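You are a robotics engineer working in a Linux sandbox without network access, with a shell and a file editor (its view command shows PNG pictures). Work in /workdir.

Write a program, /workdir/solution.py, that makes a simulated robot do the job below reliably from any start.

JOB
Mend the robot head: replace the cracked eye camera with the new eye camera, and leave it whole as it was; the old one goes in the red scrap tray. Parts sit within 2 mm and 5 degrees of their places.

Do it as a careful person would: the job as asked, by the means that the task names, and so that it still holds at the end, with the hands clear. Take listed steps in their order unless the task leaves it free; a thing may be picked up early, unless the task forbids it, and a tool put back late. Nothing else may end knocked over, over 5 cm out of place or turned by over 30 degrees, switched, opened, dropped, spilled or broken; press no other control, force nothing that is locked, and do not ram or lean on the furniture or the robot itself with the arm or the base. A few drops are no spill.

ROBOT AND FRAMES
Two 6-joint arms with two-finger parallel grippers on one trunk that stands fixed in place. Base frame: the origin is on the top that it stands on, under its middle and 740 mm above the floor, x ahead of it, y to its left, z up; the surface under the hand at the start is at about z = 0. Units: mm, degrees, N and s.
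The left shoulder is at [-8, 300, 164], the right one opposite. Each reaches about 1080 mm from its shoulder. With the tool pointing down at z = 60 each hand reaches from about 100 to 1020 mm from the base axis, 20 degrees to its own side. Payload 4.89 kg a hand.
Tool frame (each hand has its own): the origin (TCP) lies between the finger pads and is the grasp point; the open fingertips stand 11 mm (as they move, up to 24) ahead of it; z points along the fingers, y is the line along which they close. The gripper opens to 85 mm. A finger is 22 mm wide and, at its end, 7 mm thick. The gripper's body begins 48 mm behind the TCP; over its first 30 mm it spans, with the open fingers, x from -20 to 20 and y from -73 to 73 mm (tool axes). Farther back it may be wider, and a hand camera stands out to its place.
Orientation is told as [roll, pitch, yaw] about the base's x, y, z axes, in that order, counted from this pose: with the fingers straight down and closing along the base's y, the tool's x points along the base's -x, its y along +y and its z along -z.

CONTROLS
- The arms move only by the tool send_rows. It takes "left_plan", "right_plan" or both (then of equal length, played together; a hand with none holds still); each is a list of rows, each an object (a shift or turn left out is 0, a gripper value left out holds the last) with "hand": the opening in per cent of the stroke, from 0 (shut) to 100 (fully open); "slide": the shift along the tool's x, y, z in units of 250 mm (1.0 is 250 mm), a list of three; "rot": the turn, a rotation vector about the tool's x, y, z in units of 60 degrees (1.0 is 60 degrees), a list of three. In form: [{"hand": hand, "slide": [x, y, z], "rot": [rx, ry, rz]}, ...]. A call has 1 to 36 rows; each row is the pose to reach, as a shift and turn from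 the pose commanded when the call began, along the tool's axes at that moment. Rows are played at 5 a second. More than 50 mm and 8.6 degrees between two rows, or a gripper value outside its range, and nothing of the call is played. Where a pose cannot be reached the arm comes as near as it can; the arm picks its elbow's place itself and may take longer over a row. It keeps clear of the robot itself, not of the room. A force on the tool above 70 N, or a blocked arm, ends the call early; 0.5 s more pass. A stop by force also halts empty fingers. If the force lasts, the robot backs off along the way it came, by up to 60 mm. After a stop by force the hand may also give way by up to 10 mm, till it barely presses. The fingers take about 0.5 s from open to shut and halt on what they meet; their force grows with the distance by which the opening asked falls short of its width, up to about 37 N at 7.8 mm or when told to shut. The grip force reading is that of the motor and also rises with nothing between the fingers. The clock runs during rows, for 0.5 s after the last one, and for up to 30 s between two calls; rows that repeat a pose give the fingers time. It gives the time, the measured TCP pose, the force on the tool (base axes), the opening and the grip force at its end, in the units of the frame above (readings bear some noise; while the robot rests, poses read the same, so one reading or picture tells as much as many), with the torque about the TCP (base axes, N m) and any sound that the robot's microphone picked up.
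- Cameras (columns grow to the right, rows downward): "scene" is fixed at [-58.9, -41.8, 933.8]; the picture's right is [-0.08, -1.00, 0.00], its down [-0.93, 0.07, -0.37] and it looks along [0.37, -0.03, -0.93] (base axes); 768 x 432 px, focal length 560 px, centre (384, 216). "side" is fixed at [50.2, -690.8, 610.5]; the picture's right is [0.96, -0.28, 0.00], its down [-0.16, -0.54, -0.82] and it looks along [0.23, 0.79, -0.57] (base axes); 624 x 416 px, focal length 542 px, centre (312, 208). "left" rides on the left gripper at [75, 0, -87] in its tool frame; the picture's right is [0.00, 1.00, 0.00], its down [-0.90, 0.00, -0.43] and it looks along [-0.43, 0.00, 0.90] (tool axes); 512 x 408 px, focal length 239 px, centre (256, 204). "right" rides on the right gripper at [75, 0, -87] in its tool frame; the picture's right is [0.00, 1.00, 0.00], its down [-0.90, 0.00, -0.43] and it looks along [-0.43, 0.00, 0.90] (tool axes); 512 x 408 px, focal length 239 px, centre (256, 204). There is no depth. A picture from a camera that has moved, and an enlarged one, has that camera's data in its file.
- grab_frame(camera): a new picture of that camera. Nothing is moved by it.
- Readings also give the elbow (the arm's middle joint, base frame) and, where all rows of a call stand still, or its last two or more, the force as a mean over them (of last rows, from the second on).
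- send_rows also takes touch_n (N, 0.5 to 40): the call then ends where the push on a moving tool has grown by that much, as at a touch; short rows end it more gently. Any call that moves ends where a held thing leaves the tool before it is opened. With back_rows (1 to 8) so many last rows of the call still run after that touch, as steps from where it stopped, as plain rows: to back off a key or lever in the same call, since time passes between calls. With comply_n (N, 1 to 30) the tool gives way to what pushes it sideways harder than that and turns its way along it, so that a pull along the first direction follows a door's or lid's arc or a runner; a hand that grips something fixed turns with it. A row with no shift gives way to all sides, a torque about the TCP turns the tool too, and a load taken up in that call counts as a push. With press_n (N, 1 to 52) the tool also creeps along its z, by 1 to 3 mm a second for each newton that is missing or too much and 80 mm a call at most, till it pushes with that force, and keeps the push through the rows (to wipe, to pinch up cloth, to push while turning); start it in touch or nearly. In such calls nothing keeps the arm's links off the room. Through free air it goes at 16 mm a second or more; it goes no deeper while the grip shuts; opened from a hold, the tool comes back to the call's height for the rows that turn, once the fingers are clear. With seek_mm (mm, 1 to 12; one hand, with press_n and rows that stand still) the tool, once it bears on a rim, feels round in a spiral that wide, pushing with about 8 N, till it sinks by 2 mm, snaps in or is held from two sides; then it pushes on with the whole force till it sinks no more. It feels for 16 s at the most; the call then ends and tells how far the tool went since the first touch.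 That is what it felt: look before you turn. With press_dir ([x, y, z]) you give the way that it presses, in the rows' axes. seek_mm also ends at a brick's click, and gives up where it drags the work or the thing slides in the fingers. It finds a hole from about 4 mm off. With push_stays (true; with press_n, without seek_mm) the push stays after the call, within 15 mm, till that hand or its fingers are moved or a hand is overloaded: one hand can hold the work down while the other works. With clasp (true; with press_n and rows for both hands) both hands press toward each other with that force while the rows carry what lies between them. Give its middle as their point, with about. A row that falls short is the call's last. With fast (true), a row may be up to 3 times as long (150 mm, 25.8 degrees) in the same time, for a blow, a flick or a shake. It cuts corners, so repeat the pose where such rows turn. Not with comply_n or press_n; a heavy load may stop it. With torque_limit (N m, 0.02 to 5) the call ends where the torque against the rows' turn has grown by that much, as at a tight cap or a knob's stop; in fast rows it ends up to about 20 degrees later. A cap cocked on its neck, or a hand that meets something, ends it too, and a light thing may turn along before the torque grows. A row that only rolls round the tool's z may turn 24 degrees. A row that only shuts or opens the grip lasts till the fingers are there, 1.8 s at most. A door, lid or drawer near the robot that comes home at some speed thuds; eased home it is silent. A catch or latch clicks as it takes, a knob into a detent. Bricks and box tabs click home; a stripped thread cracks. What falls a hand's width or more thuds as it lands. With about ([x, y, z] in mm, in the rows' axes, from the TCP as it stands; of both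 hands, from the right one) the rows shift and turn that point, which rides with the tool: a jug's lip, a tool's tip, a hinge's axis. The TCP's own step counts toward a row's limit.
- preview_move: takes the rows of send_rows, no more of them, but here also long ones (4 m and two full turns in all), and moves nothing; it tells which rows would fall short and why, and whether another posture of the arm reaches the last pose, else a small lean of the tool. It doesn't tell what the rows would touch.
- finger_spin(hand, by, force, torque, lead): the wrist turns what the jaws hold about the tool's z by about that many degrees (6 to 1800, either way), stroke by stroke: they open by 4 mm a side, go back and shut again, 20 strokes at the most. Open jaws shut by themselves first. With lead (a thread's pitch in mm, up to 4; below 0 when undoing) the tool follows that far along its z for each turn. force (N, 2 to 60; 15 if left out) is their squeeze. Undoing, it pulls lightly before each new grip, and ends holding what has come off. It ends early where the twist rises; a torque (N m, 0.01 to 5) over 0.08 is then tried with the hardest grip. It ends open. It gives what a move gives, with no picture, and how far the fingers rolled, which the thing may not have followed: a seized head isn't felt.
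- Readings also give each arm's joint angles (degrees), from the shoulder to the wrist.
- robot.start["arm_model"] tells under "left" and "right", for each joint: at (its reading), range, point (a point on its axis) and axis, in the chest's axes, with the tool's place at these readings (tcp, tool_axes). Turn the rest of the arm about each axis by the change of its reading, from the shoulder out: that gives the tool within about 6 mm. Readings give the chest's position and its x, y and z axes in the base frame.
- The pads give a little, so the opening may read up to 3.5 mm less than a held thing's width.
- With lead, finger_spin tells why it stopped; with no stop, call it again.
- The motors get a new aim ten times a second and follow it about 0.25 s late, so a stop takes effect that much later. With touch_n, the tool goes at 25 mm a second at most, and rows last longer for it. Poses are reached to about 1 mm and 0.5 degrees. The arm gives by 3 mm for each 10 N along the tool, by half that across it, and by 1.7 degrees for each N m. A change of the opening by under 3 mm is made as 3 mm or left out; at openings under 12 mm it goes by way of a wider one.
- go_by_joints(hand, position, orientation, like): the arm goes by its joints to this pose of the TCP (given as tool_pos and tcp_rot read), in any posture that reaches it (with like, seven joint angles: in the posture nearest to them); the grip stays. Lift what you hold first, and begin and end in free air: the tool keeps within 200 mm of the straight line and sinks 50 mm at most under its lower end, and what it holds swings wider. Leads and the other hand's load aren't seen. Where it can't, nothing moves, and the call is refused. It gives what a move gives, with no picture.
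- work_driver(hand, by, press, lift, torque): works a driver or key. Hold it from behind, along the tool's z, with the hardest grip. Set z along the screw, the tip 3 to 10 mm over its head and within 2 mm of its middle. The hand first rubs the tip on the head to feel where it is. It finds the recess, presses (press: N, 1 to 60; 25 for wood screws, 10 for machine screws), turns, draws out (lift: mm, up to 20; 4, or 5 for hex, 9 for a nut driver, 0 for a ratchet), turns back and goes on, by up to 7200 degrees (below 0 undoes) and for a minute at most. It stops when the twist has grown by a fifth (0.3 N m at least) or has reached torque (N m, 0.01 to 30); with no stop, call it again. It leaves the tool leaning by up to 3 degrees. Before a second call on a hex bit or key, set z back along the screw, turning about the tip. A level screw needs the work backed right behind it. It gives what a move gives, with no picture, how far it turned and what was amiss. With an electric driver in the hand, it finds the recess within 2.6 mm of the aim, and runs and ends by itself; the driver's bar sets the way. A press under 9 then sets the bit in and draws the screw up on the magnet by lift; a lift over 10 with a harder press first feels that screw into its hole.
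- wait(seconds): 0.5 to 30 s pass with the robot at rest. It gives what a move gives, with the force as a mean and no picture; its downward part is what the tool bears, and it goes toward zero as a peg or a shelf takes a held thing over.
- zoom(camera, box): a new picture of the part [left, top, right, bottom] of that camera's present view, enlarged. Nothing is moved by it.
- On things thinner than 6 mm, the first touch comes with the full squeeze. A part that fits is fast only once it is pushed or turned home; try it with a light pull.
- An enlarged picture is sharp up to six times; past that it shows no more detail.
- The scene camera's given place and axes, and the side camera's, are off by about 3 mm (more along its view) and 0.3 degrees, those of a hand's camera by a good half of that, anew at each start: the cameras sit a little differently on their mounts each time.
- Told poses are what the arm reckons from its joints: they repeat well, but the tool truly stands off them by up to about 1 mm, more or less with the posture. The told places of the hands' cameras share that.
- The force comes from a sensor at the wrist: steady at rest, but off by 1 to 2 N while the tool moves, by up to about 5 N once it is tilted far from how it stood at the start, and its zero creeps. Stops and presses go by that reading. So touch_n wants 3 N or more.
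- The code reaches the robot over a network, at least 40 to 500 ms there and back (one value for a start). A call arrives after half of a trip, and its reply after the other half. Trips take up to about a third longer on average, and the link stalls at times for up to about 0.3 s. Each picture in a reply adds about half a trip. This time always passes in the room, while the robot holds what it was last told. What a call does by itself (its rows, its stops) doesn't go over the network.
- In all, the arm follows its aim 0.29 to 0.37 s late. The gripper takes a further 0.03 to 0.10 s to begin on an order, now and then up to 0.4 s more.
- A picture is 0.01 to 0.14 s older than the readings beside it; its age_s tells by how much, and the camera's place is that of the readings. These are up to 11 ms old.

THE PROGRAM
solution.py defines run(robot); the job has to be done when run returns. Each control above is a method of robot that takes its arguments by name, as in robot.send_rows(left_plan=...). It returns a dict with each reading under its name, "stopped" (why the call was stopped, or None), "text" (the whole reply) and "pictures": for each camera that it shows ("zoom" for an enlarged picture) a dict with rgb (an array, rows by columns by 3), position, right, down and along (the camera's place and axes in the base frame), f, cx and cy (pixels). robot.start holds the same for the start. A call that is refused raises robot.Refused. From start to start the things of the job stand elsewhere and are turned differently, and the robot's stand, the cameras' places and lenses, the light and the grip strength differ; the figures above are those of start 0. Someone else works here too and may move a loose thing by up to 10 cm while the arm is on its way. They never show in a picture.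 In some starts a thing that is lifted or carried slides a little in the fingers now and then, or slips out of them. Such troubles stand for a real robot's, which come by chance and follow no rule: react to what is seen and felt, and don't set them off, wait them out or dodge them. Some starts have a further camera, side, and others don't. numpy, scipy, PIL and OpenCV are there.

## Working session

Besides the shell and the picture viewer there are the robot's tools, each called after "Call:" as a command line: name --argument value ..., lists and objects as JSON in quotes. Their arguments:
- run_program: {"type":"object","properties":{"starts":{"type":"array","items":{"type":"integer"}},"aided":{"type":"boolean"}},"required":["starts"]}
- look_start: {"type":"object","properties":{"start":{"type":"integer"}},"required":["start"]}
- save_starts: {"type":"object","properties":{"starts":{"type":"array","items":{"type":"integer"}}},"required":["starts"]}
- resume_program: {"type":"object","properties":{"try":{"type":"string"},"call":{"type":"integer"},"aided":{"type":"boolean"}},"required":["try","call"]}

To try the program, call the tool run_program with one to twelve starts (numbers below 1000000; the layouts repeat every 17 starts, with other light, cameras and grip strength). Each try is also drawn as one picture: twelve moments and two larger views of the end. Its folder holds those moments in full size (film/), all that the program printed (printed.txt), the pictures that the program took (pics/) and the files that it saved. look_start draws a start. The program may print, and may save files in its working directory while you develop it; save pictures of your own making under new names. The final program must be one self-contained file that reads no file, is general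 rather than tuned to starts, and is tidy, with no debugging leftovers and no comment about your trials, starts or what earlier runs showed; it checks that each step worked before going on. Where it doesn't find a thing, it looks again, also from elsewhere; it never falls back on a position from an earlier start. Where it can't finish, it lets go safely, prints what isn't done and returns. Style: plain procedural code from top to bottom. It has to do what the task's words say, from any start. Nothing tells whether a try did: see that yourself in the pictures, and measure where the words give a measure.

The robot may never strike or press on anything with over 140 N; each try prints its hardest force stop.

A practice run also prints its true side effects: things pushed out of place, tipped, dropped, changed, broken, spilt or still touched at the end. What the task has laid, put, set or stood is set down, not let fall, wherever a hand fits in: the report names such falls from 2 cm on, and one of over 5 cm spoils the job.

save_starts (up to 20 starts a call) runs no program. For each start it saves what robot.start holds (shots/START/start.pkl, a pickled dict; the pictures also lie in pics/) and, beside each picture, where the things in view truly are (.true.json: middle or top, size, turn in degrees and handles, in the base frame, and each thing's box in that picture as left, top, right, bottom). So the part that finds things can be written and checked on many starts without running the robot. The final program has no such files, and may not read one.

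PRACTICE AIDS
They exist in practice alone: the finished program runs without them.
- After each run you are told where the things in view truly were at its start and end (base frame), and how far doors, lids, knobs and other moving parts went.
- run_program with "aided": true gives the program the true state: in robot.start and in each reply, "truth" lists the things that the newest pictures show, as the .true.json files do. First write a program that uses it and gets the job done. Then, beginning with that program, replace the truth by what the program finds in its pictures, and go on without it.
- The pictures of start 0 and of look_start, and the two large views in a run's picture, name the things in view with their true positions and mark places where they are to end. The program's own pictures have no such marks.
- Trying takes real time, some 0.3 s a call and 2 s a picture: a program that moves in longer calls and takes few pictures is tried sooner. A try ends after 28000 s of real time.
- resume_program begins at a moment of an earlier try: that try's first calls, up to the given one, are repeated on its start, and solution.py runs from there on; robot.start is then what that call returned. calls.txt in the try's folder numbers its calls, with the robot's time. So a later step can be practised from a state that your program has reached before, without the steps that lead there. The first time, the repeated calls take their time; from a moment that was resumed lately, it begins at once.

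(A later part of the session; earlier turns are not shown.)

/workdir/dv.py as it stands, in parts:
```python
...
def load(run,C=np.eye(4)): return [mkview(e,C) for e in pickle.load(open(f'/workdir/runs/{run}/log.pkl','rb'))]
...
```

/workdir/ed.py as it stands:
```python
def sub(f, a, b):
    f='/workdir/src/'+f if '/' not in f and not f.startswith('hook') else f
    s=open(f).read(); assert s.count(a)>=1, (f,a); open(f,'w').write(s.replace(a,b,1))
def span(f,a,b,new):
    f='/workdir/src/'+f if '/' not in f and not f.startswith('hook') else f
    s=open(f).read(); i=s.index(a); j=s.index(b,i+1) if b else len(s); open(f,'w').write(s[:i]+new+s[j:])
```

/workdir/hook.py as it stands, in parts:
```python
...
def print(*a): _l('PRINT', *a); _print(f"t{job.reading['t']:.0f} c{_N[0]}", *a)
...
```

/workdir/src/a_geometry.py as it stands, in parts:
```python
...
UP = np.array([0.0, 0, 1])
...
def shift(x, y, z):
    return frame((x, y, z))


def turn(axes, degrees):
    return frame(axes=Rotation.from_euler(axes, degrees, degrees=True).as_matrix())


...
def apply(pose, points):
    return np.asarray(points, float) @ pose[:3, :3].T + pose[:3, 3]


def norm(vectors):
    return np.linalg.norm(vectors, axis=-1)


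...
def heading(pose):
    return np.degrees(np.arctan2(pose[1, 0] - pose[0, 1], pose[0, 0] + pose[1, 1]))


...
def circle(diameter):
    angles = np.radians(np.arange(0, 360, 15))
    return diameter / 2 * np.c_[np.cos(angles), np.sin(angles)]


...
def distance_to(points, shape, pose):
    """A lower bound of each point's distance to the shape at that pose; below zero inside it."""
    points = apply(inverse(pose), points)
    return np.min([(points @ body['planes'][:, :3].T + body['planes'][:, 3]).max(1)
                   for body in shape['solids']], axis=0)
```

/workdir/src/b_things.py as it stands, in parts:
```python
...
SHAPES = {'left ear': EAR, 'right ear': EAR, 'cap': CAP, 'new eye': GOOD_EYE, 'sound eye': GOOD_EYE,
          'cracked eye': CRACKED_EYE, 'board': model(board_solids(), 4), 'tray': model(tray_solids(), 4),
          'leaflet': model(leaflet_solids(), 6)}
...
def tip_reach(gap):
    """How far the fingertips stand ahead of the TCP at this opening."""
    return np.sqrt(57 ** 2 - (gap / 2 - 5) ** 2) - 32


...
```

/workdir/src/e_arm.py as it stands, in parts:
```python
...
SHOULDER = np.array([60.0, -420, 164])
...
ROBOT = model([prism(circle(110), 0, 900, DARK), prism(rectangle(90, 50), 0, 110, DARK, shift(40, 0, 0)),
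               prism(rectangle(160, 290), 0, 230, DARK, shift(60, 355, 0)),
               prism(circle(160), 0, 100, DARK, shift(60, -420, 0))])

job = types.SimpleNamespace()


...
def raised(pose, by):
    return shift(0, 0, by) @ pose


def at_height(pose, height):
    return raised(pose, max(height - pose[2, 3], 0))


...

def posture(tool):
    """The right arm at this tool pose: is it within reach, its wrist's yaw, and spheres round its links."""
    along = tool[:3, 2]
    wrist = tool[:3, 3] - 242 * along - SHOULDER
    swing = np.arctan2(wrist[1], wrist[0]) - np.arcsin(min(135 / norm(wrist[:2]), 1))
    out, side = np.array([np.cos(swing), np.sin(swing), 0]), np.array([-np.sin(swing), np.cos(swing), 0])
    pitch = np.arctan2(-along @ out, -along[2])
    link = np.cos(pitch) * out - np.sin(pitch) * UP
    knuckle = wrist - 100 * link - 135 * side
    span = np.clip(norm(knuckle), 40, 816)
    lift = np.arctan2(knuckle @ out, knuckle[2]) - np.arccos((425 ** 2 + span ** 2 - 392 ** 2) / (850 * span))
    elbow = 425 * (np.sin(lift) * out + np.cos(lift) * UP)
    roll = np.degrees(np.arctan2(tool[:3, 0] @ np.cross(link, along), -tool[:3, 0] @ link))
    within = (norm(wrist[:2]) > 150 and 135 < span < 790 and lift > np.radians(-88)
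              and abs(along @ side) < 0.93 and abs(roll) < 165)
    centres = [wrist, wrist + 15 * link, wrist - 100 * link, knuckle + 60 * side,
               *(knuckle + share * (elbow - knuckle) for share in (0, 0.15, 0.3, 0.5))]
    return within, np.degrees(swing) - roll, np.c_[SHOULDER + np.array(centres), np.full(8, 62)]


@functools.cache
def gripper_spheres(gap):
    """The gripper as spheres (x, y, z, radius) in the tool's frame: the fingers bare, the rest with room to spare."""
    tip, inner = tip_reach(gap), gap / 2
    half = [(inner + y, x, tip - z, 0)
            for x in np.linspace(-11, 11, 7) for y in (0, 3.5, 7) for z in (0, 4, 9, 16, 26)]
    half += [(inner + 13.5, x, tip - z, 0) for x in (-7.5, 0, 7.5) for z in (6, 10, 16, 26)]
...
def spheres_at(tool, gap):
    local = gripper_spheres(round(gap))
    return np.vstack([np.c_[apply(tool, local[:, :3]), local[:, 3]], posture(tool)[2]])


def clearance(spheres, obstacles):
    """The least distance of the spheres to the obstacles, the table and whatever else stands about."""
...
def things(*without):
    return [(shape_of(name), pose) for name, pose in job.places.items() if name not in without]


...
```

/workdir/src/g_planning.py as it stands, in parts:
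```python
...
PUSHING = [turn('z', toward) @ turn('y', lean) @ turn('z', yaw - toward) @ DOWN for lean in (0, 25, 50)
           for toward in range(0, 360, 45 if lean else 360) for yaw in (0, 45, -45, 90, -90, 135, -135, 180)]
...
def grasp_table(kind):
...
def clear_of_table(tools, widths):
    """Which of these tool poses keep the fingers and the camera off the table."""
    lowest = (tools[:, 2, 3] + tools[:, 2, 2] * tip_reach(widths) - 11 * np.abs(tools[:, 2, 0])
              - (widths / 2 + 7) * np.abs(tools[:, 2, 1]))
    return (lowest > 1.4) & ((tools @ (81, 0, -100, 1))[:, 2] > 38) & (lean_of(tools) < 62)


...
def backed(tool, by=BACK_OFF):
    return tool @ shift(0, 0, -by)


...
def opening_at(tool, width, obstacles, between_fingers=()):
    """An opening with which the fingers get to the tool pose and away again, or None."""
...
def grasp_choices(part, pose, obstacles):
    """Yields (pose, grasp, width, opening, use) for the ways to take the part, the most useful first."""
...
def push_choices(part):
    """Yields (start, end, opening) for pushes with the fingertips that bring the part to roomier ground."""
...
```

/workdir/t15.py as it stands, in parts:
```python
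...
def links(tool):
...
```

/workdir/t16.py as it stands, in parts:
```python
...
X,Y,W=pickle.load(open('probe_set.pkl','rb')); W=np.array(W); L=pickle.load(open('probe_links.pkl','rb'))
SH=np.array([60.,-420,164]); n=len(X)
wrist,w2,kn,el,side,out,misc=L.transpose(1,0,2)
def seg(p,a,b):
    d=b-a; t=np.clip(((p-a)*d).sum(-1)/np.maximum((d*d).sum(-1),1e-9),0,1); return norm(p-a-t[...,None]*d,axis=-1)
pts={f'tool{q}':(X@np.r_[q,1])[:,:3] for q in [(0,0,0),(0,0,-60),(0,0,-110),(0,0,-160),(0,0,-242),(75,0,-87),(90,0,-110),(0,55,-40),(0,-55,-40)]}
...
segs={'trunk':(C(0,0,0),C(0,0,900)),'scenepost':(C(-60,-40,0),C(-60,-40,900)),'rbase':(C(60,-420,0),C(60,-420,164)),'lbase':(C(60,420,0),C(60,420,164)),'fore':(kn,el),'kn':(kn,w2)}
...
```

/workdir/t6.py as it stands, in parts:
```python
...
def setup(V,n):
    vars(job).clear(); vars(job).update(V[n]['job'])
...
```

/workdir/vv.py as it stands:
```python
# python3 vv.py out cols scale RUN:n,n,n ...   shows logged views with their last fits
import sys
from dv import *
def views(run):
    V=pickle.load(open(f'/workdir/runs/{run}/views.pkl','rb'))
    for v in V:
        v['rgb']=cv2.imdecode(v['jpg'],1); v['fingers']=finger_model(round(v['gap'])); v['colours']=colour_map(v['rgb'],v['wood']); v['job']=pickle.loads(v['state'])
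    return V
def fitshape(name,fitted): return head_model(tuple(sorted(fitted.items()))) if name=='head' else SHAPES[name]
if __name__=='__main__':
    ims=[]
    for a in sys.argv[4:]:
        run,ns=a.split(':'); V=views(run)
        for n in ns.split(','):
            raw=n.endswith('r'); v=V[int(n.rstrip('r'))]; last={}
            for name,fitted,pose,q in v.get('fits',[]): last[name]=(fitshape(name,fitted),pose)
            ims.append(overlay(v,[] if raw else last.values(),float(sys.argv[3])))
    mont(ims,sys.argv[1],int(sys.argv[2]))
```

```bash
cd /workdir && cat > t17.py <<'E'
exec(open('t16.py').read().split('F={')[0])
from scipy.optimize import minimize
body=W=="the arm would meet the robot's body"; neg=~Y
# drop duplicates / easy negatives for speed
def feats(P):
    return P
pos=body.copy()
rem=pos&~(seg(pts['tool(0, 0, 0)'],*segs['sh135'])<110)&~(seg(w2,*segs['upper0'])<194.6)&~(seg(pts['tool(0, 0, -60)'],*segs['sh135'])<144)
print(rem.sum())
for k in np.flatnonzero(rem)[::2]:
    print(X[k][:3,3].round(),'z',X[k][:3,2].round(1),'x',X[k][:3,0].round(1),'wr',wrist[k].round(),'kn',kn[k].round(),'el',el[k].round(),misc[k].round(1))
E
python3 t17.py
```

```text
103
[ 218. -435.  230.] z [-0.1 -0.1 -1. ] x [-0.3  0.9 -0. ] wr [ 243. -413.  470.] kn [  77. -437.  471.] el [-193. -164.  390.] [ 3.075e+02 -5.780e+01 -1.000e-01]
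[ 243. -469.   81.] z [-0.1  0.3 -1. ] x [-0.3  0.9  0.3] wr [ 267. -530.  314.] kn [ 104. -506.  341.] el [ -59. -185.  498.] [201.7 -38.3   0. ]
[ 292. -379.  230.] z [ 0.1  0.2 -1. ] x [-0.5 -0.8 -0.2] wr [ 259. -426.  465.] kn [  93. -452.  469.] el [-185. -180.  416.] [ 3.083e+02 -5.370e+01  2.000e-01]
[ 301. -386.  230.] z [ 0.2  0.1 -1. ] x [-0.8  0.6 -0.1] wr [ 259. -420.  466.] kn [  94. -451.  463.] el [-192. -187.  415.] [ 3.021e+02 -5.390e+01  2.000e-01]
[ 273. -363.  230.] z [ 0.2  0.1 -1. ] x [-1.   0.2 -0.1] wr [ 234. -395.  467.] kn [  69. -428.  463.] el [-214. -172.  374.] [ 2.996e+02 -6.040e+01  2.000e-01]
[  82. -280.  230.] z [-0.2 -0.2 -1. ] x [ 0.3 -0.9  0.2] wr [ 119. -228.  463.] kn [ 104. -394.  488.] el [-229. -591.  425.] [ 3.278e+02 -5.210e+01 -1.000e-01]
[ 305. -391.  230.] z [ 0.3  0.1 -0.9] x [-0.5 -0.8 -0.3] wr [ 231. -420.  459.] kn [  63. -424.  449.] el [-172. -123.  361.] [285.1 -62.3   0.3]
[ 294. -342.  119.] z [ 0.1  0.3 -1. ] x [-0.2 -0.9 -0.3] wr [ 264. -406.  350.] kn [ 103. -453.  357.] el [-203. -219.  430.] [200.4 -51.2   0.3]
[ 152. -434.  230.] z [-0.8 -0.1 -0.6] x [-0.3 -0.8  0.5] wr [ 336. -403.  385.] kn [ 213. -494.  455.] el [-133. -327.  531.] [336.6 -30.3  -0.4]
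[  71. -161.   89.] z [-0.8  0.3 -0.5] x [-0.6 -0.2  0.8] wr [ 264. -240.  211.] kn [ 235. -384.  293.] el [ -27. -438.  580.] [220.5 -12.1   0.5]
[  70. -235.   85.] z [ 0.2 -0.  -1. ] x [ 0.1 -1.   0. ] wr [  21. -229.  322.] kn [  82. -386.  313.] el [-119. -703.  426.] [154.1 -51.9  -0.2]
[ 150. -227.  230.] z [-0.4  0.4 -0.8] x [-0.1  0.9  0.5] wr [ 249. -317.  431.] kn [ 139. -434.  481.] el [-246. -364.  454.] [ 3.265e+02 -4.700e+01  3.000e-01]
[ 238. -372.  134.] z [-0.6  0.5 -0.6] x [ 0.7  0.7 -0. ] wr [ 380. -496.  286.] kn [ 248. -565.  363.] el [ -11. -365.  579.] [ 3.098e+02 -1.230e+01  1.000e-01]
[ 131. -237.   87.] z [-0.1 -0.  -1. ] x [ 0.5 -0.8 -0. ] wr [ 155. -229.  328.] kn [ 120. -393.  338.] el [-220. -547.  457.] [186.3 -46.4   0. ]
[ 234. -399.  230.] z [-0.1  0.1 -1. ] x [ 1.   0.3 -0. ] wr [ 251. -412.  471.] kn [  86. -444.  480.] el [-197. -183.  406.] [317.7 -55.4  -0. ]
[ 231. -421.  230.] z [-0.1  0.  -1. ] x [-0.6 -0.8  0. ] wr [ 258. -428.  471.] kn [  92. -452.  480.] el [-181. -177.  416.] [ 3.191e+02 -5.360e+01 -1.000e-01]
[ 321. -357.  230.] z [ 0.2  0.3 -0.9] x [0.3 0.9 0.4] wr [ 261. -432.  452.] kn [  95. -455.  457.] el [-179. -177.  418.] [297.2 -53.3   0.4]
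[ 240. -455.  230.] z [ 0.  -0.2 -1. ] x [-1.   0.1 -0.1] wr [ 231. -396.  465.] kn [  67. -427.  445.] el [-212. -163.  366.] [ 2.814e+02 -6.170e+01 -2.000e-01]
[ 109. -314.  150.] z [-0.  -0.7 -0.7] x [-0.4  0.6 -0.7] wr [ 118. -133.  310.] kn [ 177. -275.  378.] el [ -42. -547.  557.] [283.6 -22.5  -0.4]
[ 269. -422.  230.] z [ 0.  0. -1.] x [1.  0.2 0. ] wr [ 263. -433.  472.] kn [  97. -457.  473.] el [-177. -181.  423.] [313.6 -52.4   0. ]
[ 237. -396.  230.] z [ 0.1  0.  -1. ] x [-0.4 -0.9 -0. ] wr [ 225. -403.  472.] kn [  58. -418.  470.] el [-191. -136.  357.] [ 3.065e+02 -6.290e+01  1.000e-01]
[ 180. -428.  146.] z [-0.8  0.  -0.6] x [ 0.2 -0.9 -0.3] wr [ 370. -437.  295.] kn [ 247. -524.  371.] el [ -48. -360.  571.] [297.5 -16.9  -0.3]
[ 225. -335.  230.] z [-0.2  0.3 -0.9] x [-0.5 -0.9 -0.2] wr [ 275. -404.  456.] kn [ 120. -462.  490.] el [-200. -240.  448.] [ 3.341e+02 -4.810e+01  1.000e-01]
[  88. -312.  125.] z [ 0.3 -0.8 -0.6] x [-0.9 -0.3 -0.1] wr [  16. -125.  260.] kn [ 123. -230.  335.] el [  25. -524.  575.] [263.7 -15.   -0.5]
[278. -45.  25.] z [ 0.7  0.5 -0.5] x [ 0.5 -0.8 -0.2] wr [ 120. -178.  153.] kn [ 174. -312.   68.] el [ 311. -183.  412.] [184.5  54.4  -0. ]
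[ 253. -329.  230.] z [ 0.1  0.3 -1. ] x [-0.4  0.9  0.2] wr [ 236. -399.  461.] kn [  72. -431.  476.] el [-208. -173.  382.] [ 3.123e+02 -5.910e+01  3.000e-01]
[ 161. -460.  230.] z [-0.4 -0.2 -0.9] x [-0.8 -0.5  0.4] wr [ 250. -411.  450.] kn [  86. -444.  464.] el [-199. -183.  403.] [302.5 -55.8  -0.4]
[ 243. -443.  230.] z [-0.  -0.1 -1. ] x [ 0.2  1.  -0.1] wr [ 246. -412.  470.] kn [  81. -440.  462.] el [-197. -172.  394.] [ 2.991e+02 -5.720e+01 -1.000e-01]
[ 254. -224.  230.] z [ 0.1  0.7 -0.7] x [-0.6  0.6  0.5] wr [ 230. -392.  403.] kn [  75. -433.  451.] el [-212. -175.  381.] [287.6 -59.4   0.6]
[ 195. -385.   88.] z [-0.  -0.6 -0.8] x [-0.8  0.5 -0.3] wr [ 201. -246.  286.] kn [ 139. -400.  306.] el [-191. -483.  501.] [163.5 -37.5  -0.6]
[ 261. -349.  230.] z [ 0.1  0.2 -1. ] x [-0.5  0.9  0.1] wr [ 239. -397.  466.] kn [  75. -433.  472.] el [-213. -182.  386.] [ 3.091e+02 -5.850e+01  2.000e-01]
[ 169. -387.  154.] z [-0.6 -0.6 -0.5] x [-0.  -0.7  0.7] wr [ 321. -251.  285.] kn [ 277. -392.  364.] el [ -51. -434.  574.] [295.9 -15.3  -0.5]
[ 236. -434.  129.] z [-0.2  0.2 -0.9] x [ 0.9  0.4 -0.1] wr [ 294. -490.  357.] kn [ 130. -504.  390.] el [-112. -214.  493.] [251.2 -39.2  -0. ]
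[ 149. -221.   99.] z [-0.7  0.3 -0.6] x [ 0.3 -0.7 -0.6] wr [ 325. -284.  253.] kn [ 260. -419.  328.] el [ -44. -421.  576.] [258.7 -14.1   0.3]
[  99. -323.  230.] z [ 0.1 -0.5 -0.9] x [ 0.4 -0.8  0.5] wr [  77. -208.  442.] kn [ 108. -370.  472.] el [-163. -652.  442.] [315.8 -49.2  -0.4]
[ 121. -298.   57.] z [-0.4 -0.6 -0.7] x [-0.8  0.6  0.1] wr [ 228. -159.  223.] kn [ 237. -312.  293.] el [  14. -448.  586.] [244.7  -7.2  -0.3]
[ 194. -386.  105.] z [-0.8  0.3 -0.5] x [-0.6 -0.1  0.8] wr [ 390. -458.  227.] kn [ 278. -548.  313.] el [  37. -406.  588.] [ 2.931e+02 -3.600e+00 -2.000e-01]
[ 261. -320.  230.] z [ 0.1  0.4 -0.9] x [-0.6  0.7  0.2] wr [ 226. -407.  454.] kn [  59. -419.  473.] el [-184. -133.  361.] [ 3.086e+02 -6.240e+01  3.000e-01]
[ 104. -305.   21.] z [-0.  -0.8 -0.7] x [-0.9 -0.3  0.4] wr [ 110. -121.  179.] kn [ 177. -259.  248.] el [  63. -416.  589.] [216.6   0.7  -0.4]
[  81. -312.   88.] z [ 0.4 -0.7 -0.7] x [-0.1 -0.7  0.7] wr [  -5. -154.  249.] kn [ 103. -266.  312.] el [  23. -553.  566.] [218.  -19.   -0.5]
[ 144. -320.   10.] z [-0.  -0.7 -0.7] x [-0.9  0.3 -0.2] wr [ 151. -150.  182.] kn [ 184. -304.  240.] el [  53. -426.  589.] [185.6  -1.2  -0.5]
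[ 264. -373.  230.] z [ 0.1  0.1 -1. ] x [-0.7  0.7 -0. ] wr [ 234. -395.  469.] kn [  70. -429.  466.] el [-214. -173.  376.] [ 3.028e+02 -6.010e+01  1.000e-01]
[ 213. -466.  230.] z [-0.  -0.1 -1. ] x [-0.9 -0.4  0.1] wr [ 222. -436.  470.] kn [  56. -412.  461.] el [-122.  -82.  346.] [ 2.967e+02 -6.460e+01 -1.000e-01]
[  96. -262.  118.] z [-0.7 -0.5 -0.5] x [ 0.2 -0.9  0.5] wr [ 264. -148.  249.] kn [ 284. -292.  333.] el [  25. -440.  587.] [ 3.087e+02 -5.500e+00 -1.000e-01]
[ 283. -361.  230.] z [ 0.1  0.3 -1. ] x [-0.9  0.4  0. ] wr [ 256. -423.  463.] kn [  90. -450.  473.] el [-186. -178.  412.] [ 3.116e+02 -5.430e+01  3.000e-01]
[ 250. -350.  230.] z [ 0.1  0.2 -1. ] x [-0.8  0.6  0. ] wr [ 226. -397.  466.] kn [  60. -420.  473.] el [-203. -151.  363.] [ 3.095e+02 -6.210e+01  2.000e-01]
[ 225. -205.   72.] z [-0.2  0.6 -0.8] x [0.8 0.5 0.2] wr [ 262. -341.  268.] kn [ 133. -443.  305.] el [-194. -341.  496.] [160.1 -38.7   0.5]
[ 128. -177.   68.] z [-0.3  0.3 -0.9] x [-0.3  0.8  0.4] wr [ 195. -259.  286.] kn [ 123. -409.  309.] el [-229. -471.  472.] [158.6 -43.6   0.4]
[ 159. -405.  230.] z [-0.3 -0.4 -0.9] x [-0.9 -0.2  0.4] wr [ 227. -308.  441.] kn [ 112. -428.  466.] el [-274. -371.  422.] [306.  -52.6  -0.4]
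[ 156. -274.  230.] z [-0.1  0.1 -1. ] x [0.2 1.  0. ] wr [ 177. -288.  471.] kn [  74. -420.  480.] el [-305. -411.  381.] [ 3.159e+02 -5.930e+01  1.000e-01]
[  82. -305.   24.] z [ 0.7 -0.5 -0.6] x [-0.3  0.5 -0.8] wr [ -82. -196.  165.] kn [  56. -270.  228.] el [  60. -421.  589.] [163.4  -0.2  -0.7]
[ 224. -389.  230.] z [-0. -0. -1.] x [ 0.9 -0.4 -0. ] wr [ 224. -389.  472.] kn [  59. -419.  472.] el [-216. -163.  361.] [308.  -62.4  -0. ]
```

```bash
cd /workdir && cat > t18.py <<'E'
exec(open('t16.py').read().split('F={')[0])
body=W=="the arm would meet the robot's body"; keep=body|~Y
def P(q): return (X@np.r_[q,1])[:,:3]
up=(SH+135*side,el+135*side)
F={}
for a in (135,170,200):
  for q in [(0,0,0),(0,0,-30),(0,0,-60),(0,0,-110),(0,0,-170),(75,0,-87),(90,0,-110)]:
    F['sh',a,q]=seg(P(q),SH,SH+a*side)
for q in [(0,0,0),(0,0,-60),(0,0,-110),(0,0,-170),(0,0,-242),(75,0,-87),(90,0,-110)]:
    F['up',q]=seg(P(q),*up); F['fore',q]=seg(P(q),kn,el); F['base',q]=seg(P(q),*segs['rbase']); F['trunk',q]=seg(P(q),*segs['trunk'])
    F['fore2',q]=seg(P(q),kn,w2)
F['w2 up']=seg(w2,*up); F['kn up']=seg(kn,*up); F['kn sh']=seg(kn,SH,SH+135*side); F['w2 sh']=seg(w2,SH,SH+135*side)
for x in (-150,-100,-50,0):
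  for y in (-50,0,50):
    for nm,p in (('el',el),('el135',el+135*side),('mid135',(SH+el)/2+135*side),('q135',(SH+3*el)/4+135*side),('wrist',wrist),('w2',w2),('kn',kn)):
        F[nm,x,y]=norm(p[:,:2]-(x,y),axis=1)
F['span']=misc[:,0]
pos=body.copy(); neg=~Y
for it in range(12):
    best=None
    for k,f in F.items():
        s=np.sort(f[neg])
        for fp in (0,1,2,4,6,10,15,25,40):
            t=s[fp]; sc=(f[pos]<t).sum()-1.0*fp
            if best is None or sc>best[0]: best=(sc,k,round(t,1),fp,(f[pos]<t).sum(),t)
    print(best[:5]); m=F[best[1]]<best[5]; pos=pos&~m; neg=neg&~m
print('left',pos.sum())
E
python3 t18.py
```

```text
(np.float64(149.0), ('sh', 135, (0, 0, -30)), np.float64(133.8), 40, np.int64(189))
(np.float64(67.0), 'w2 up', np.float64(139.6), 4, np.int64(71))
(np.float64(31.0), ('el135', -100, -50), np.float64(42.8), 2, np.int64(33))
(np.float64(18.0), ('up', (0, 0, -110)), np.float64(157.7), 6, np.int64(24))
(np.float64(7.0), ('up', (0, 0, 0)), np.float64(108.1), 1, np.int64(8))
(np.float64(6.0), ('up', (75, 0, -87)), np.float64(105.7), 0, np.int64(6))
(np.float64(5.0), ('base', (0, 0, 0)), np.float64(117.6), 1, np.int64(6))
(np.float64(2.0), ('base', (75, 0, -87)), np.float64(120.2), 0, np.int64(2))
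(np.float64(2.0), ('el135', -50, 0), np.float64(73.9), 0, np.int64(2))
(np.float64(1.0), ('up', (0, 0, -242)), np.float64(145.8), 0, np.int64(1))
(np.float64(1.0), ('up', (90, 0, -110)), np.float64(98.1), 0, np.int64(1))
(np.float64(0.0), ('sh', 135, (0, 0, 0)), np.float64(106.4), 0, np.int64(0))
left 30
```

```bash
cd /workdir && cat > t19.py <<'E'
exec(open('t16.py').read().split('F={')[0])
body=W=="the arm would meet the robot's body"; neg=~Y
def P(q): return (X@np.r_[q,1])[:,:3]
def poly(p,a=135): return np.min([seg(p,*segs['rbase']),seg(p,SH,SH+a*side),seg(p,SH+135*side,el+135*side)],0)
qs=[(0,0,0),(0,0,-60),(0,0,-120),(0,0,-180),(75,0,-87)]
for a in (135,160,180):
  Fs=np.array([poly(P(q),a) for q in qs]+[seg(w2,SH+135*side,el+135*side),norm((el+135*side)[:,:2]-(-60,0),axis=1),norm(((SH+el)/2+135*side)[:,:2]-(0,0),axis=1)])
  for wfp in (1,3):
    r=np.array([100,130,140,130,100,135,60,60.])
    cost=lambda r:(lambda m:((body&~m).sum()+wfp*(neg&m).sum(),(body&~m).sum(),(neg&m).sum()))((Fs<r[:,None]).any(0))
    for it in range(4):
        for k in range(len(r)):
            c=[(cost(np.r_[r[:k],v,r[k+1:]])[0],v) for v in np.arange(40,200,2)]
            m=min(x[0] for x in c); r[k]=np.median([v for x,v in c if x==m])
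    print(a,wfp,r,cost(r))
E
python3 t19.py; grep -v '   play' runs/020_start32/log.txt | grep -v preview | tail -30 | cut -c1-200
```

```text
135 1 [112. 140. 150. 101. 101. 140.  76. 198.] (np.int64(107), np.int64(56), np.int64(51))
135 3 [108. 130. 150. 101.  94. 138.  74. 116.] (np.int64(159), np.int64(129), np.int64(10))
160 1 [102. 134. 150. 104. 100. 140.  76. 198.] (np.int64(138), np.int64(105), np.int64(33))
160 3 [100. 128. 139.  99.  94. 138.  74. 196.] (np.int64(192), np.int64(156), np.int64(12))
180 1 [104. 136. 150. 106.  97. 140.  76. 198.] (np.int64(166), np.int64(93), np.int64(73))
180 3 [ 86. 124. 146. 104.  94. 138.  74. 196.] (np.int64(223), np.int64(199), np.int64(8))
[234 c338] > push_aside left ear
[234 c386] PRINT Trouble: the fingers cannot get at the left ear.
[234 c386] > recover
[252 c389] > survey
[257 c400]   fit head views [33, 34, 35] q 0.85 -> 204.6 -131.6 -0.4 0.1 -0.0 -126.6 moved 0.4 0.1
[257 c400]   fit tray views [33, 34, 35] q 0.72 -> 194.1 161.6 -2.7 0.2 -0.0 97.5 moved 2.7 0.5
[257 c400]   fit board views [33, 34, 35] q 0.88 -> 239.0 -337.9 -0.2 0.1 -0.1 -97.6 moved 0.3 0.2
[257 c400]   fit leaflet views [33, 34, 35] q 0.84 -> 531.0 -73.6 2.3 -0.3 -0.3 -77.4 moved 2.3 0.4
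[257 c400] > pick_up left ear
[257 c403] > push_aside left ear
[257 c457] PRINT Trouble: the fingers cannot get at the left ear.
[257 c457] > recover
[277 c460] > survey
[282 c471]   fit head views [36, 37, 38] q 0.86 -> 204.7 -131.6 -0.6 0.1 -0.0 -126.6 moved 0.6 0.1
[282 c471]   fit tray views [36, 37, 38] q 0.73 -> 193.7 160.8 -1.4 0.0 0.1 96.9 moved 1.6 0.6
[282 c471]   fit board views [36, 37, 38] q 0.90 -> 239.1 -338.0 -0.6 0.0 -0.1 -97.7 moved 0.6 0.1
[282 c471]   fit leaflet views [36, 37, 38] q 0.84 -> 531.2 -73.5 2.2 -0.3 -0.3 -77.4 moved 2.2 0.4
[282 c471] > pick_up left ear
[282 c474] > push_aside left ear
[282 c528] PRINT Trouble: the fingers cannot get at the left ear.
[282 c528] > recover
[302 c531] > survey
[308 c542]   fit head views [39, 40, 41] q 0.84 -> 204.6 -131.7 -0.4 0.1 -0.0 -126.6 moved 0.4 0.1
[308 c542]   fit tray views [39, 40, 41] q 0.73 -> 194.5 162.2 -4.1 0.4 -0.0 96.8 moved 4.4 0.4
[308 c542]   fit board views [39, 40, 41] q 0.87 -> 238.9 -337.9 -0.0 0.0 -0.0 -97.6 moved 0.2 0.1
[308 c542]   fit leaflet views [39, 40, 41] q 0.83 -> 531.1 -73.4 2.2 -0.3 -0.3 -77.4 moved 2.2 0.4
[308 c542] > pick_up left ear
[308 c545] > push_aside left ear
[308 c593] PRINT Trouble: the fingers cannot get at the left ear.
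[308 c593] PRINT Not done: take the left ear off; take the right ear off; take the cap off; find out which eye is cracked; put the cracked eye in the tray; plug the new eye in; put the cap on; put the
```

```bash
cd /workdir && python3 - <<'E'
from ed import *
span('e_arm.py','def posture(tool):','@functools.cache\ndef gripper_spheres','''def posture(tool):
    """The right arm at this tool pose: is it in reach and clear of itself, its wrist's yaw, spheres round its links."""
    along = tool[:3, 2]
    wrist = tool[:3, 3] - 242 * along - SHOULDER
    swing = np.arctan2(wrist[1], wrist[0]) - np.arcsin(min(135 / norm(wrist[:2]), 1))
    out, side = np.array([np.cos(swing), np.sin(swing), 0]), np.array([-np.sin(swing), np.cos(swing), 0])
    pitch = np.arctan2(-along @ out, -along[2])
    link = np.cos(pitch) * out - np.sin(pitch) * UP
    knuckle = wrist - 100 * link - 135 * side
    span = np.clip(norm(knuckle), 40, 816)
    lift = np.arctan2(knuckle @ out, knuckle[2]) - np.arccos((425 ** 2 + span ** 2 - 392 ** 2) / (850 * span))
    elbow = 425 * (np.sin(lift) * out + np.cos(lift) * UP)
    roll = np.degrees(np.arctan2(tool[:3, 0] @ np.cross(link, along), -tool[:3, 0] @ link))
    shares = np.linspace(0, 1, 12)[:, None]
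    upper_arm = np.vstack([-164 * shares * UP, 135 * shares * side, 135 * side + shares * elbow])
    hand = np.vstack([apply(tool, HAND[:, :3]) - SHOULDER, wrist - 100 * link])
    within = (norm(wrist[:2]) > 150 and 135 < span < 790 and lift > np.radians(-88)
              and abs(along @ side) < 0.93 and abs(roll) < 165
              and np.all(norm(hand[:, None] - upper_arm).min(1) > [*HAND[:, 3], 138])
              and norm((SHOULDER + upper_arm[-1])[:2] - (-60, 0)) > 75)
    centres = [wrist, wrist + 15 * link, wrist - 100 * link, knuckle + 60 * side,
               *(knuckle + share * (elbow - knuckle) for share in (0, 0.15, 0.3, 0.5))]
    return within, np.degrees(swing) - roll, np.c_[SHOULDER + np.array(centres), np.full(8, 62)]


''')
sub('e_arm.py','''
job = types.SimpleNamespace()''','''# Points of the hand, and how far each has to stay from the axis of the upper arm.
HAND = np.array([(0, 0, 0, 111), (0, 0, -60, 138), (0, 0, -120, 150), (75, 0, -87, 101)])

job = types.SimpleNamespace()''')
E
sed -n 1,40p src/a_geometry.py; cat > t20.py <<'E'
from t6 import *
import pickle
X,Y,W=pickle.load(open('probe_set.pkl','rb')); W=np.array(W); body=W=="the arm would meet the robot's body"
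t=time.time(); ok=np.array([posture(T)[0] for T in X]); print((time.time()-t)/len(X)*1e6,'us', 'missed',(ok&body).sum(),'of',body.sum(),'false',(~ok&~Y).sum())
V=views('020_start32'); print(len(V))
for n in range(len(V)-1,0,-1):
    if 'left ear' in V[n]['job']['places']: break
setup(V,n); print(n,job.places['left ear'].round(1))
part='left ear'
t=time.time(); C=list(itertools.islice(grasp_choices(part,job.places[part],things(part)),50)); print('grasps',len(C),time.time()-t)
t=time.time(); C=list(itertools.islice(push_choices(part),60)); print('push',len(C),time.time()-t)
for s,e,g in C[:40]: print(s[:3,3].round(),s[:3,2].round(1),s[:3,0].round(1),(e-s)[:3,3].round(),g, all(posture(p)[0] for p in (backed(s),s,e,backed(e),at_height(backed(s),200))))
E
python3 t20.py
```

```text
"""Mend the robot head: take it apart, swap the cracked eye camera and put it together again.

The right arm does the work.  Every thing is a set of convex solids; it is found in the hand camera's
pictures by its colours and then measured by its edges.  Lengths are in mm, poses are 4 x 4 matrices.
"""
import functools
import itertools
import types

import cv2
import numpy as np
from scipy import ndimage
from scipy.spatial import ConvexHull
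from scipy.spatial.transform import Rotation

# ---------------------------------------------------------------- poses

UP = np.array([0.0, 0, 1])


def frame(place=(0, 0, 0), axes=np.eye(3)):
    pose = np.eye(4)
    pose[:3, :3], pose[:3, 3] = axes, place
    return pose


def shift(x, y, z):
    return frame((x, y, z))


def turn(axes, degrees):
    return frame(axes=Rotation.from_euler(axes, degrees, degrees=True).as_matrix())


def twist(step):
    """The pose of a shift (first three values) and a rotation vector in radians (last three)."""
    return frame(step[:3], Rotation.from_rotvec(step[3:]).as_matrix())


def untwist(pose):
129.23077975358416 us missed 90 of 373 false 32
42
41 [[  -0.9   -0.    -0.4  188.5]
 [  -0.4   -0.     0.9 -248.6]
 [  -0.     1.    -0.     6.4]
 [   0.     0.     0.     1. ]]
grasps 0 1.142359972000122
push 0 2.7308363914489746
```

```bash
cd /workdir && python3 vv.py m1.png 3 0.8 020_start32:30,31,32,39,40,41 && cat src/b_things.py
```

```text
# ---------------------------------------------------------------- the things of the job

# The head's frame lies on the table under the middle of the cap, with the snout toward -y.  The eye's frame
# lies in the middle of its body, the ear's at the root of its peg and the cap's in the middle of its rim.
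FACING = turn('x', 90)
SEATS = {'cap': shift(0, 0, 71.7),
         'left ear': shift(33, 22, 112.2), 'right ear': shift(-33, 22, 112.2),
         'left eye': shift(21, -28, 92.4), 'right eye': shift(-21, -28, 92.4)}
KNOB = shift(0, -12, 40)
NODDING = shift(0, -13, -1) @ turn('x', 32.5)  # An eye that stands on its blades may tip onto the rim of its lens.


def mirrored(half):
    return [(side * x, *rest) for side in (-1, 1) for x, *rest in half]


def eye_solids(cracked):
    solids = [prism(rectangle(23.6, 17.4), -11.2, 11.2, DARK), prism(circle(17.3), 8.7, 20.9, DARK, FACING)]
    solids += [prism(rectangle(1.3, 8.8), -19.4, -11.2, GOLD, shift(x, 0, 0)) for x in (-6.5, 6.5)]
    if cracked:
        cross = [prism(rectangle(14.6, 2.1), 11.4, 11.5, LIGHT, turn('z', angle), 0.3) for angle in (-41, 41)]
        return solids + cross + [prism(rectangle(19.2, 14.5), 11.2, 11.4, RED),
                                 prism(circle(12.9), 20.9, 21.1, LIGHT, FACING, 0)]
    return solids + [prism(circle(12.9), 20.9, 21.1, BLUE, FACING), prism(circle(6.1), 21.1, 21.2, DARK, FACING)]


def ear_solids():
    patch = mirrored([(8.15, 5.35), (8.15, 11.6), (0.35, 30.3)])
    return [prism(mirrored([(14.7, 0), (14.7, 12.1), (2.1, 40.7)]), -6.15, 6.15, DARK, FACING),
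            prism(patch, 6.15, 6.35, ORANGE, FACING), prism(patch, -6.35, -6.15, ORANGE, FACING),
            prism(rectangle(8.9, 5.85), -12.2, 0, DARK)]


def cap_solids():
    knob = [(x, y, z) for diameter, z in ((40, 0), (40, 17), (36.5, 19.6)) for x, y in circle(diameter)]
    solids = [prism(rectangle(104, 92, 15, 26), 0, 40, LIGHT), solid(apply(KNOB, knob), DARK),
              prism(rectangle(98, 86, 12, 23), -0.1, 0, DIM)]
    for side in (-1, 1):
        solids += [prism(circle(18.7), 39.8, 40.1, DARK, shift(33 * side, 22, 0)),
                   prism(rectangle(24, 1.2), 31, 34, ORANGE, shift(21 * side, -46.6, 0), 0.3)]
    return solids


def base_solids():
    snout = mirrored([(x, y, z) for x, y in ((26.7, -46), (19.5, -101)) for z in (50.8, 70.3)])
    solids = [prism(rectangle(129.8, 133, 13, 13), 0, 11.5, DARK, shift(0, -7.6, 0), 0.5),
              prism(circle(60), 11.5, 34.4, DARK, trust=0),
              prism(rectangle(103.5, 91.5, 14, 25.6), 34.4, 71.5, DARK, trust=0.5),
              solid(snout, LIGHT, 0.2), prism(rectangle(15, 8), 64, 72, DARK, shift(0, -98, 0), 0),
              prism(rectangle(44, 30), 71.5, 73.3, GREEN, shift(0, 2, 0)),
              prism(rectangle(12, 12), 73.3, 74.8, DARK, shift(0, 2, 0))]
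    for side in (-1, 1):
        post, socket = shift(33 * side, 22, 0), shift(21 * side, -28, 0)
        solids += [prism(circle(18.3), 71.5, 111.8, DARK, post), prism(rectangle(9.3, 6.3), 111.8, 112, DARK, post),
                   prism(rectangle(24, 18), 71.5, 81.2, LIGHT, socket)]
        solids += [prism(rectangle(1.9, 9.4), 81.2, 81.3, DARK, socket @ shift(x, 0, 0)) for x in (-6.5, 6.5)]
    return solids


def board_solids():
    return [prism(rectangle(109.5, 95), 0, 10.6, GREEN, shift(0, -2.7, 0)),
            prism(rectangle(26, 20), 10.6, 19.8, LIGHT, shift(0, -8, 0)),
            prism(rectangle(110, 5), 0, 26.5, LIGHT, shift(0, 47.3, 0))]


def tray_solids():
    solids = [prism(rectangle(118, 88, 8, 8), 0, 4, RED, trust=0)]
    for quarter, (length, out) in enumerate([(62, 50), (47, 65)] * 2):
        wall = mirrored([(length - inset, out - inset - depth, z) for inset, z in ((5, 0), (0, 28)) for depth in (0, 3)])
        solids.append(solid(apply(turn('z', 90 * quarter), wall), RED))
    return solids


def leaflet_solids():
    sheet = mirrored([(210, y + back, z) for y, z in ((-96.5, 0), (46, 265)) for back in (0, 3)])
    return [solid(sheet, LIGHT), solid(mirrored([(200, -90, 0), (200, 0, 170), (200, 96.5, 0)]), LIGHT, 0)]


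def moved_solids(solids, pose):
    return [solid(apply(pose, body['corners']), body['colour'], body['trust']) for body in solids]


EAR, CAP = model(ear_solids(), 2), model(cap_solids(), 4)
GOOD_EYE, CRACKED_EYE = model(eye_solids(False), 2), model(eye_solids(True), 2)
SHAPES = {'left ear': EAR, 'right ear': EAR, 'cap': CAP, 'new eye': GOOD_EYE, 'sound eye': GOOD_EYE,
          'cracked eye': CRACKED_EYE, 'board': model(board_solids(), 4), 'tray': model(tray_solids(), 4),
          'leaflet': model(leaflet_solids(), 6)}


@functools.cache
def head_model(fitted):
    """The head with the given (part, seat) pairs in place."""
    solids = base_solids()
    for part, seat in fitted:
        solids += moved_solids(SHAPES[part]['solids'], SEATS[seat])
    return model(solids, 4)


# ---------------------------------------------------------------- the gripper


def tip_reach(gap):
    """How far the fingertips stand ahead of the TCP at this opening."""
    return np.sqrt(57 ** 2 - (gap / 2 - 5) ** 2) - 32


@functools.cache
def finger_model(gap):
    """What the gripper hides from its own camera, a little enlarged."""
    tip, inner = tip_reach(gap), gap / 2
    solids = [prism(circle(80), -142, -65, DARK)]
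    for side in (-1, 1):
        links = ((inner + 3, tip - 38), (inner + 22, tip - 32), (inner + 34, tip - 50), (66, -70), (5, -70))
        solids += [prism(rectangle(24.5, 8.4), tip - 39, tip + 1.2, DARK, shift(0, side * (inner + 3.7), 0)),
                   prism(rectangle(18, 10), tip - 60, tip - 4, DARK, shift(0, side * (inner + 10), 0)),
                   solid(mirrored([(21, side * y, z) for y, z in links]), DARK)]
    return model(solids)
```

View /workdir/m1.png

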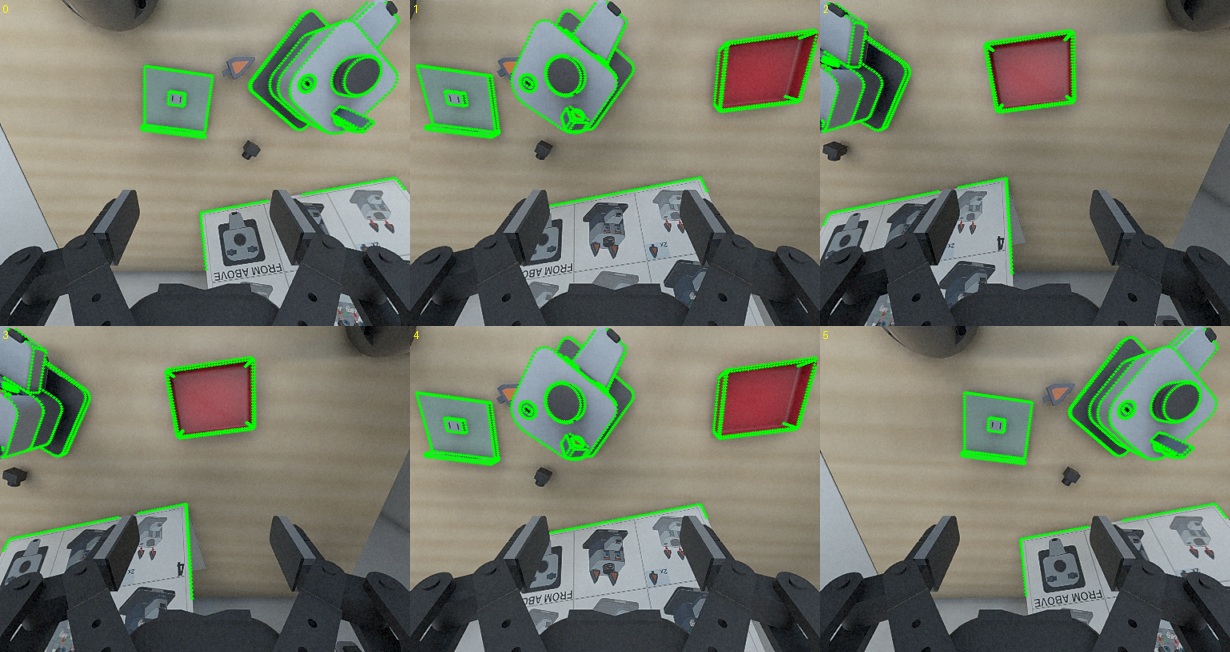

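```bash
cd /workdir && cat > t20.py <<'E'
from t6 import *
import collections
V=views('020_start32'); setup(V,41); part='left ear'
print({k:(v[:3,3].round(),round(heading(v))) for k,v in job.places.items()})
pose=job.places[part]; obstacles=things(part)
grasps, widths, cover, aside, for_seat = grasp_table('ear')
c=collections.Counter(); best=[]
for P in (pose,pose@turn('z',180)):
    tools=P@grasps
    for k in np.flatnonzero(clear_of_table(tools,widths)):
        T=tools[k]; a=posture(T)[0]; b=posture(backed(T))[0]
        S=spheres_at(T,widths[k]); cl=[round(clearance(S,[o]),0) for o in obstacles+[(ROBOT,np.eye(4))]]
        c[a,b,min(cl)>1.4]+=1
        if a and b: best.append((min(cl),cl,T[:3,2].round(2),T[:3,0].round(1),widths[k]))
print(c,[n for n in job.places if n!=part])
for b in sorted(best,key=lambda b:-b[0])[:8]: print(b)
shape=SHAPES[part]; skin, middle = apply(pose, shape['skin']), apply(pose, shape['middle'])
low, high = skin[:, 2].min(), skin[:, 2].max()
ways, far = np.c_[circle(2), np.zeros(24)], 75
behind = (ways @ (middle - skin).T).max(1)
for n,way in enumerate(ways):
    ok=all(distance_to(skin + share * far * way, *thing).min() > -1 for share in (0.1, 0.4) for thing in obstacles)
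    c=collections.Counter()
    if ok:
      for attitude in PUSHING:
        start = shift(*middle - (behind[n] + 17) * way) @ attitude @ shift(0, 0, -tip_reach(0))
        fingers = spheres_at(start, 6)
        start = raised(start, (0.4 * low + 0.6 * high) - (fingers[:, 2] - fingers[:, 3]).min())
        p=posture(start)[0] and posture(backed(start))[0]
        gap = opening_at(start, 0, obstacles, [(shape, pose)])
        path = [shift(*share * far * way) @ start for share in (0.3, 0.6, 1)]
        c[bool(p),bool(gap),sum(bool(opening_at(tool, gap - 5.5, obstacles)) for tool in path) if gap else 0]+=1
    print(way.round(1),ok,dict(c))
E
python3 t20.py
```

```text
{'head': (array([ 205., -132.,   -1.]), -127), 'tray': (array([194., 161.,  -1.]), 97), 'board': (array([ 239., -338.,   -1.]), -98), 'leaflet': (array([531., -73.,   2.]), -77), 'new eye': (array([ 320., -202.,   20.]), 61), 'left ear': (array([ 189., -249.,    6.]), -155)}
Counter({(np.True_, np.True_, np.False_): 210, (np.False_, np.False_, np.True_): 192, (np.False_, np.True_, np.False_): 168, (np.False_, np.False_, np.False_): 66, (np.False_, np.True_, np.True_): 44}) ['head', 'tray', 'board', 'leaflet', 'new eye']
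(np.float64(-10.0), [np.float64(-10.0), np.float64(3.0), np.float64(3.0), np.float64(3.0), np.float64(3.0), np.float64(3.0)], array([ 0.11, -0.23, -0.97]), array([ 0.4, -0.9,  0.3]), np.int64(30))
(np.float64(-10.0), [np.float64(-10.0), np.float64(5.0), np.float64(5.0), np.float64(5.0), np.float64(5.0), np.float64(5.0)], array([ 0.11, -0.23, -0.97]), array([ 0.4, -0.9,  0.3]), np.int64(30))
(np.float64(-10.0), [np.float64(-10.0), np.float64(3.0), np.float64(3.0), np.float64(3.0), np.float64(3.0), np.float64(3.0)], array([ 0.11, -0.23, -0.97]), array([ 0.4, -0.9,  0.3]), np.int64(30))
(np.float64(-10.0), [np.float64(-10.0), np.float64(5.0), np.float64(5.0), np.float64(5.0), np.float64(5.0), np.float64(5.0)], array([ 0.11, -0.23, -0.97]), array([ 0.4, -0.9,  0.3]), np.int64(30))
(np.float64(-11.0), [np.float64(-11.0), np.float64(7.0), np.float64(7.0), np.float64(7.0), np.float64(7.0), np.float64(7.0)], array([ 0.11, -0.23, -0.97]), array([ 0.4, -0.9,  0.3]), np.int64(30))
(np.float64(-11.0), [np.float64(-11.0), np.float64(7.0), np.float64(7.0), np.float64(7.0), np.float64(7.0), np.float64(7.0)], array([ 0.11, -0.23, -0.97]), array([ 0.4, -0.9,  0.3]), np.int64(30))
(np.float64(-14.0), [np.float64(-14.0), np.float64(2.0), np.float64(2.0), np.float64(2.0), np.float64(2.0), np.float64(2.0)], array([ 0.11, -0.23, -0.97]), array([ 0.4, -0.9,  0.3]), np.int64(30))
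(np.float64(-14.0), [np.float64(-14.0), np.float64(4.0), np.float64(4.0), np.float64(4.0), np.float64(4.0), np.float64(4.0)], array([ 0.11, -0.23, -0.97]), array([ 0.4, -0.9,  0.3]), np.int64(30))
[1. 0. 0.] True {(False, False, 0): 79, (True, False, 0): 56, (True, True, 0): 1}
[1.  0.3 0. ] False {}
[0.9 0.5 0. ] False {}
[0.7 0.7 0. ] False {}
[0.5 0.9 0. ] False {}
[0.3 1.  0. ] False {}
[0. 1. 0.] False {}
[-0.3  1.   0. ] True {(False, False, 0): 81, (True, False, 0): 55}
[-0.5  0.9  0. ] True {(False, False, 0): 80, (True, False, 0): 54, (True, True, 0): 2}
[-0.7  0.7  0. ] True {(False, False, 0): 72, (True, True, 0): 3, (True, True, 1): 7, (True, False, 0): 54}
[-0.9  0.5  0. ] True {(False, False, 0): 72, (True, True, 0): 6, (True, True, 1): 10, (True, False, 0): 47, (True, True, 2): 1}
[-1.   0.3  0. ] True {(False, False, 0): 65, (True, True, 0): 3, (True, True, 1): 11, (True, False, 0): 57}
[-1.  0.  0.] True {(True, False, 0): 67, (True, True, 0): 3, (True, True, 1): 11, (False, False, 0): 55}
[-1.  -0.3  0. ] True {(True, False, 0): 68, (True, True, 1): 11, (False, False, 0): 55, (True, True, 0): 2}
[-0.9 -0.5  0. ] True {(True, False, 0): 74, (False, False, 0): 56, (True, True, 1): 4, (True, True, 0): 2}
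[-0.7 -0.7  0. ] True {(True, False, 0): 78, (False, False, 0): 56, (True, True, 0): 2}
[-0.5 -0.9  0. ] True {(True, False, 0): 80, (False, False, 0): 56}
[-0.3 -1.   0. ] True {(True, False, 0): 81, (False, False, 0): 55}
[-0. -1.  0.] False {}
[ 0.3 -1.   0. ] False {}
[ 0.5 -0.9  0. ] False {}
[ 0.7 -0.7  0. ] False {}
[ 0.9 -0.5  0. ] True {(False, False, 0): 78, (True, False, 0): 58}
[ 1.  -0.3  0. ] True {(False, False, 0): 78, (True, False, 0): 58}
```

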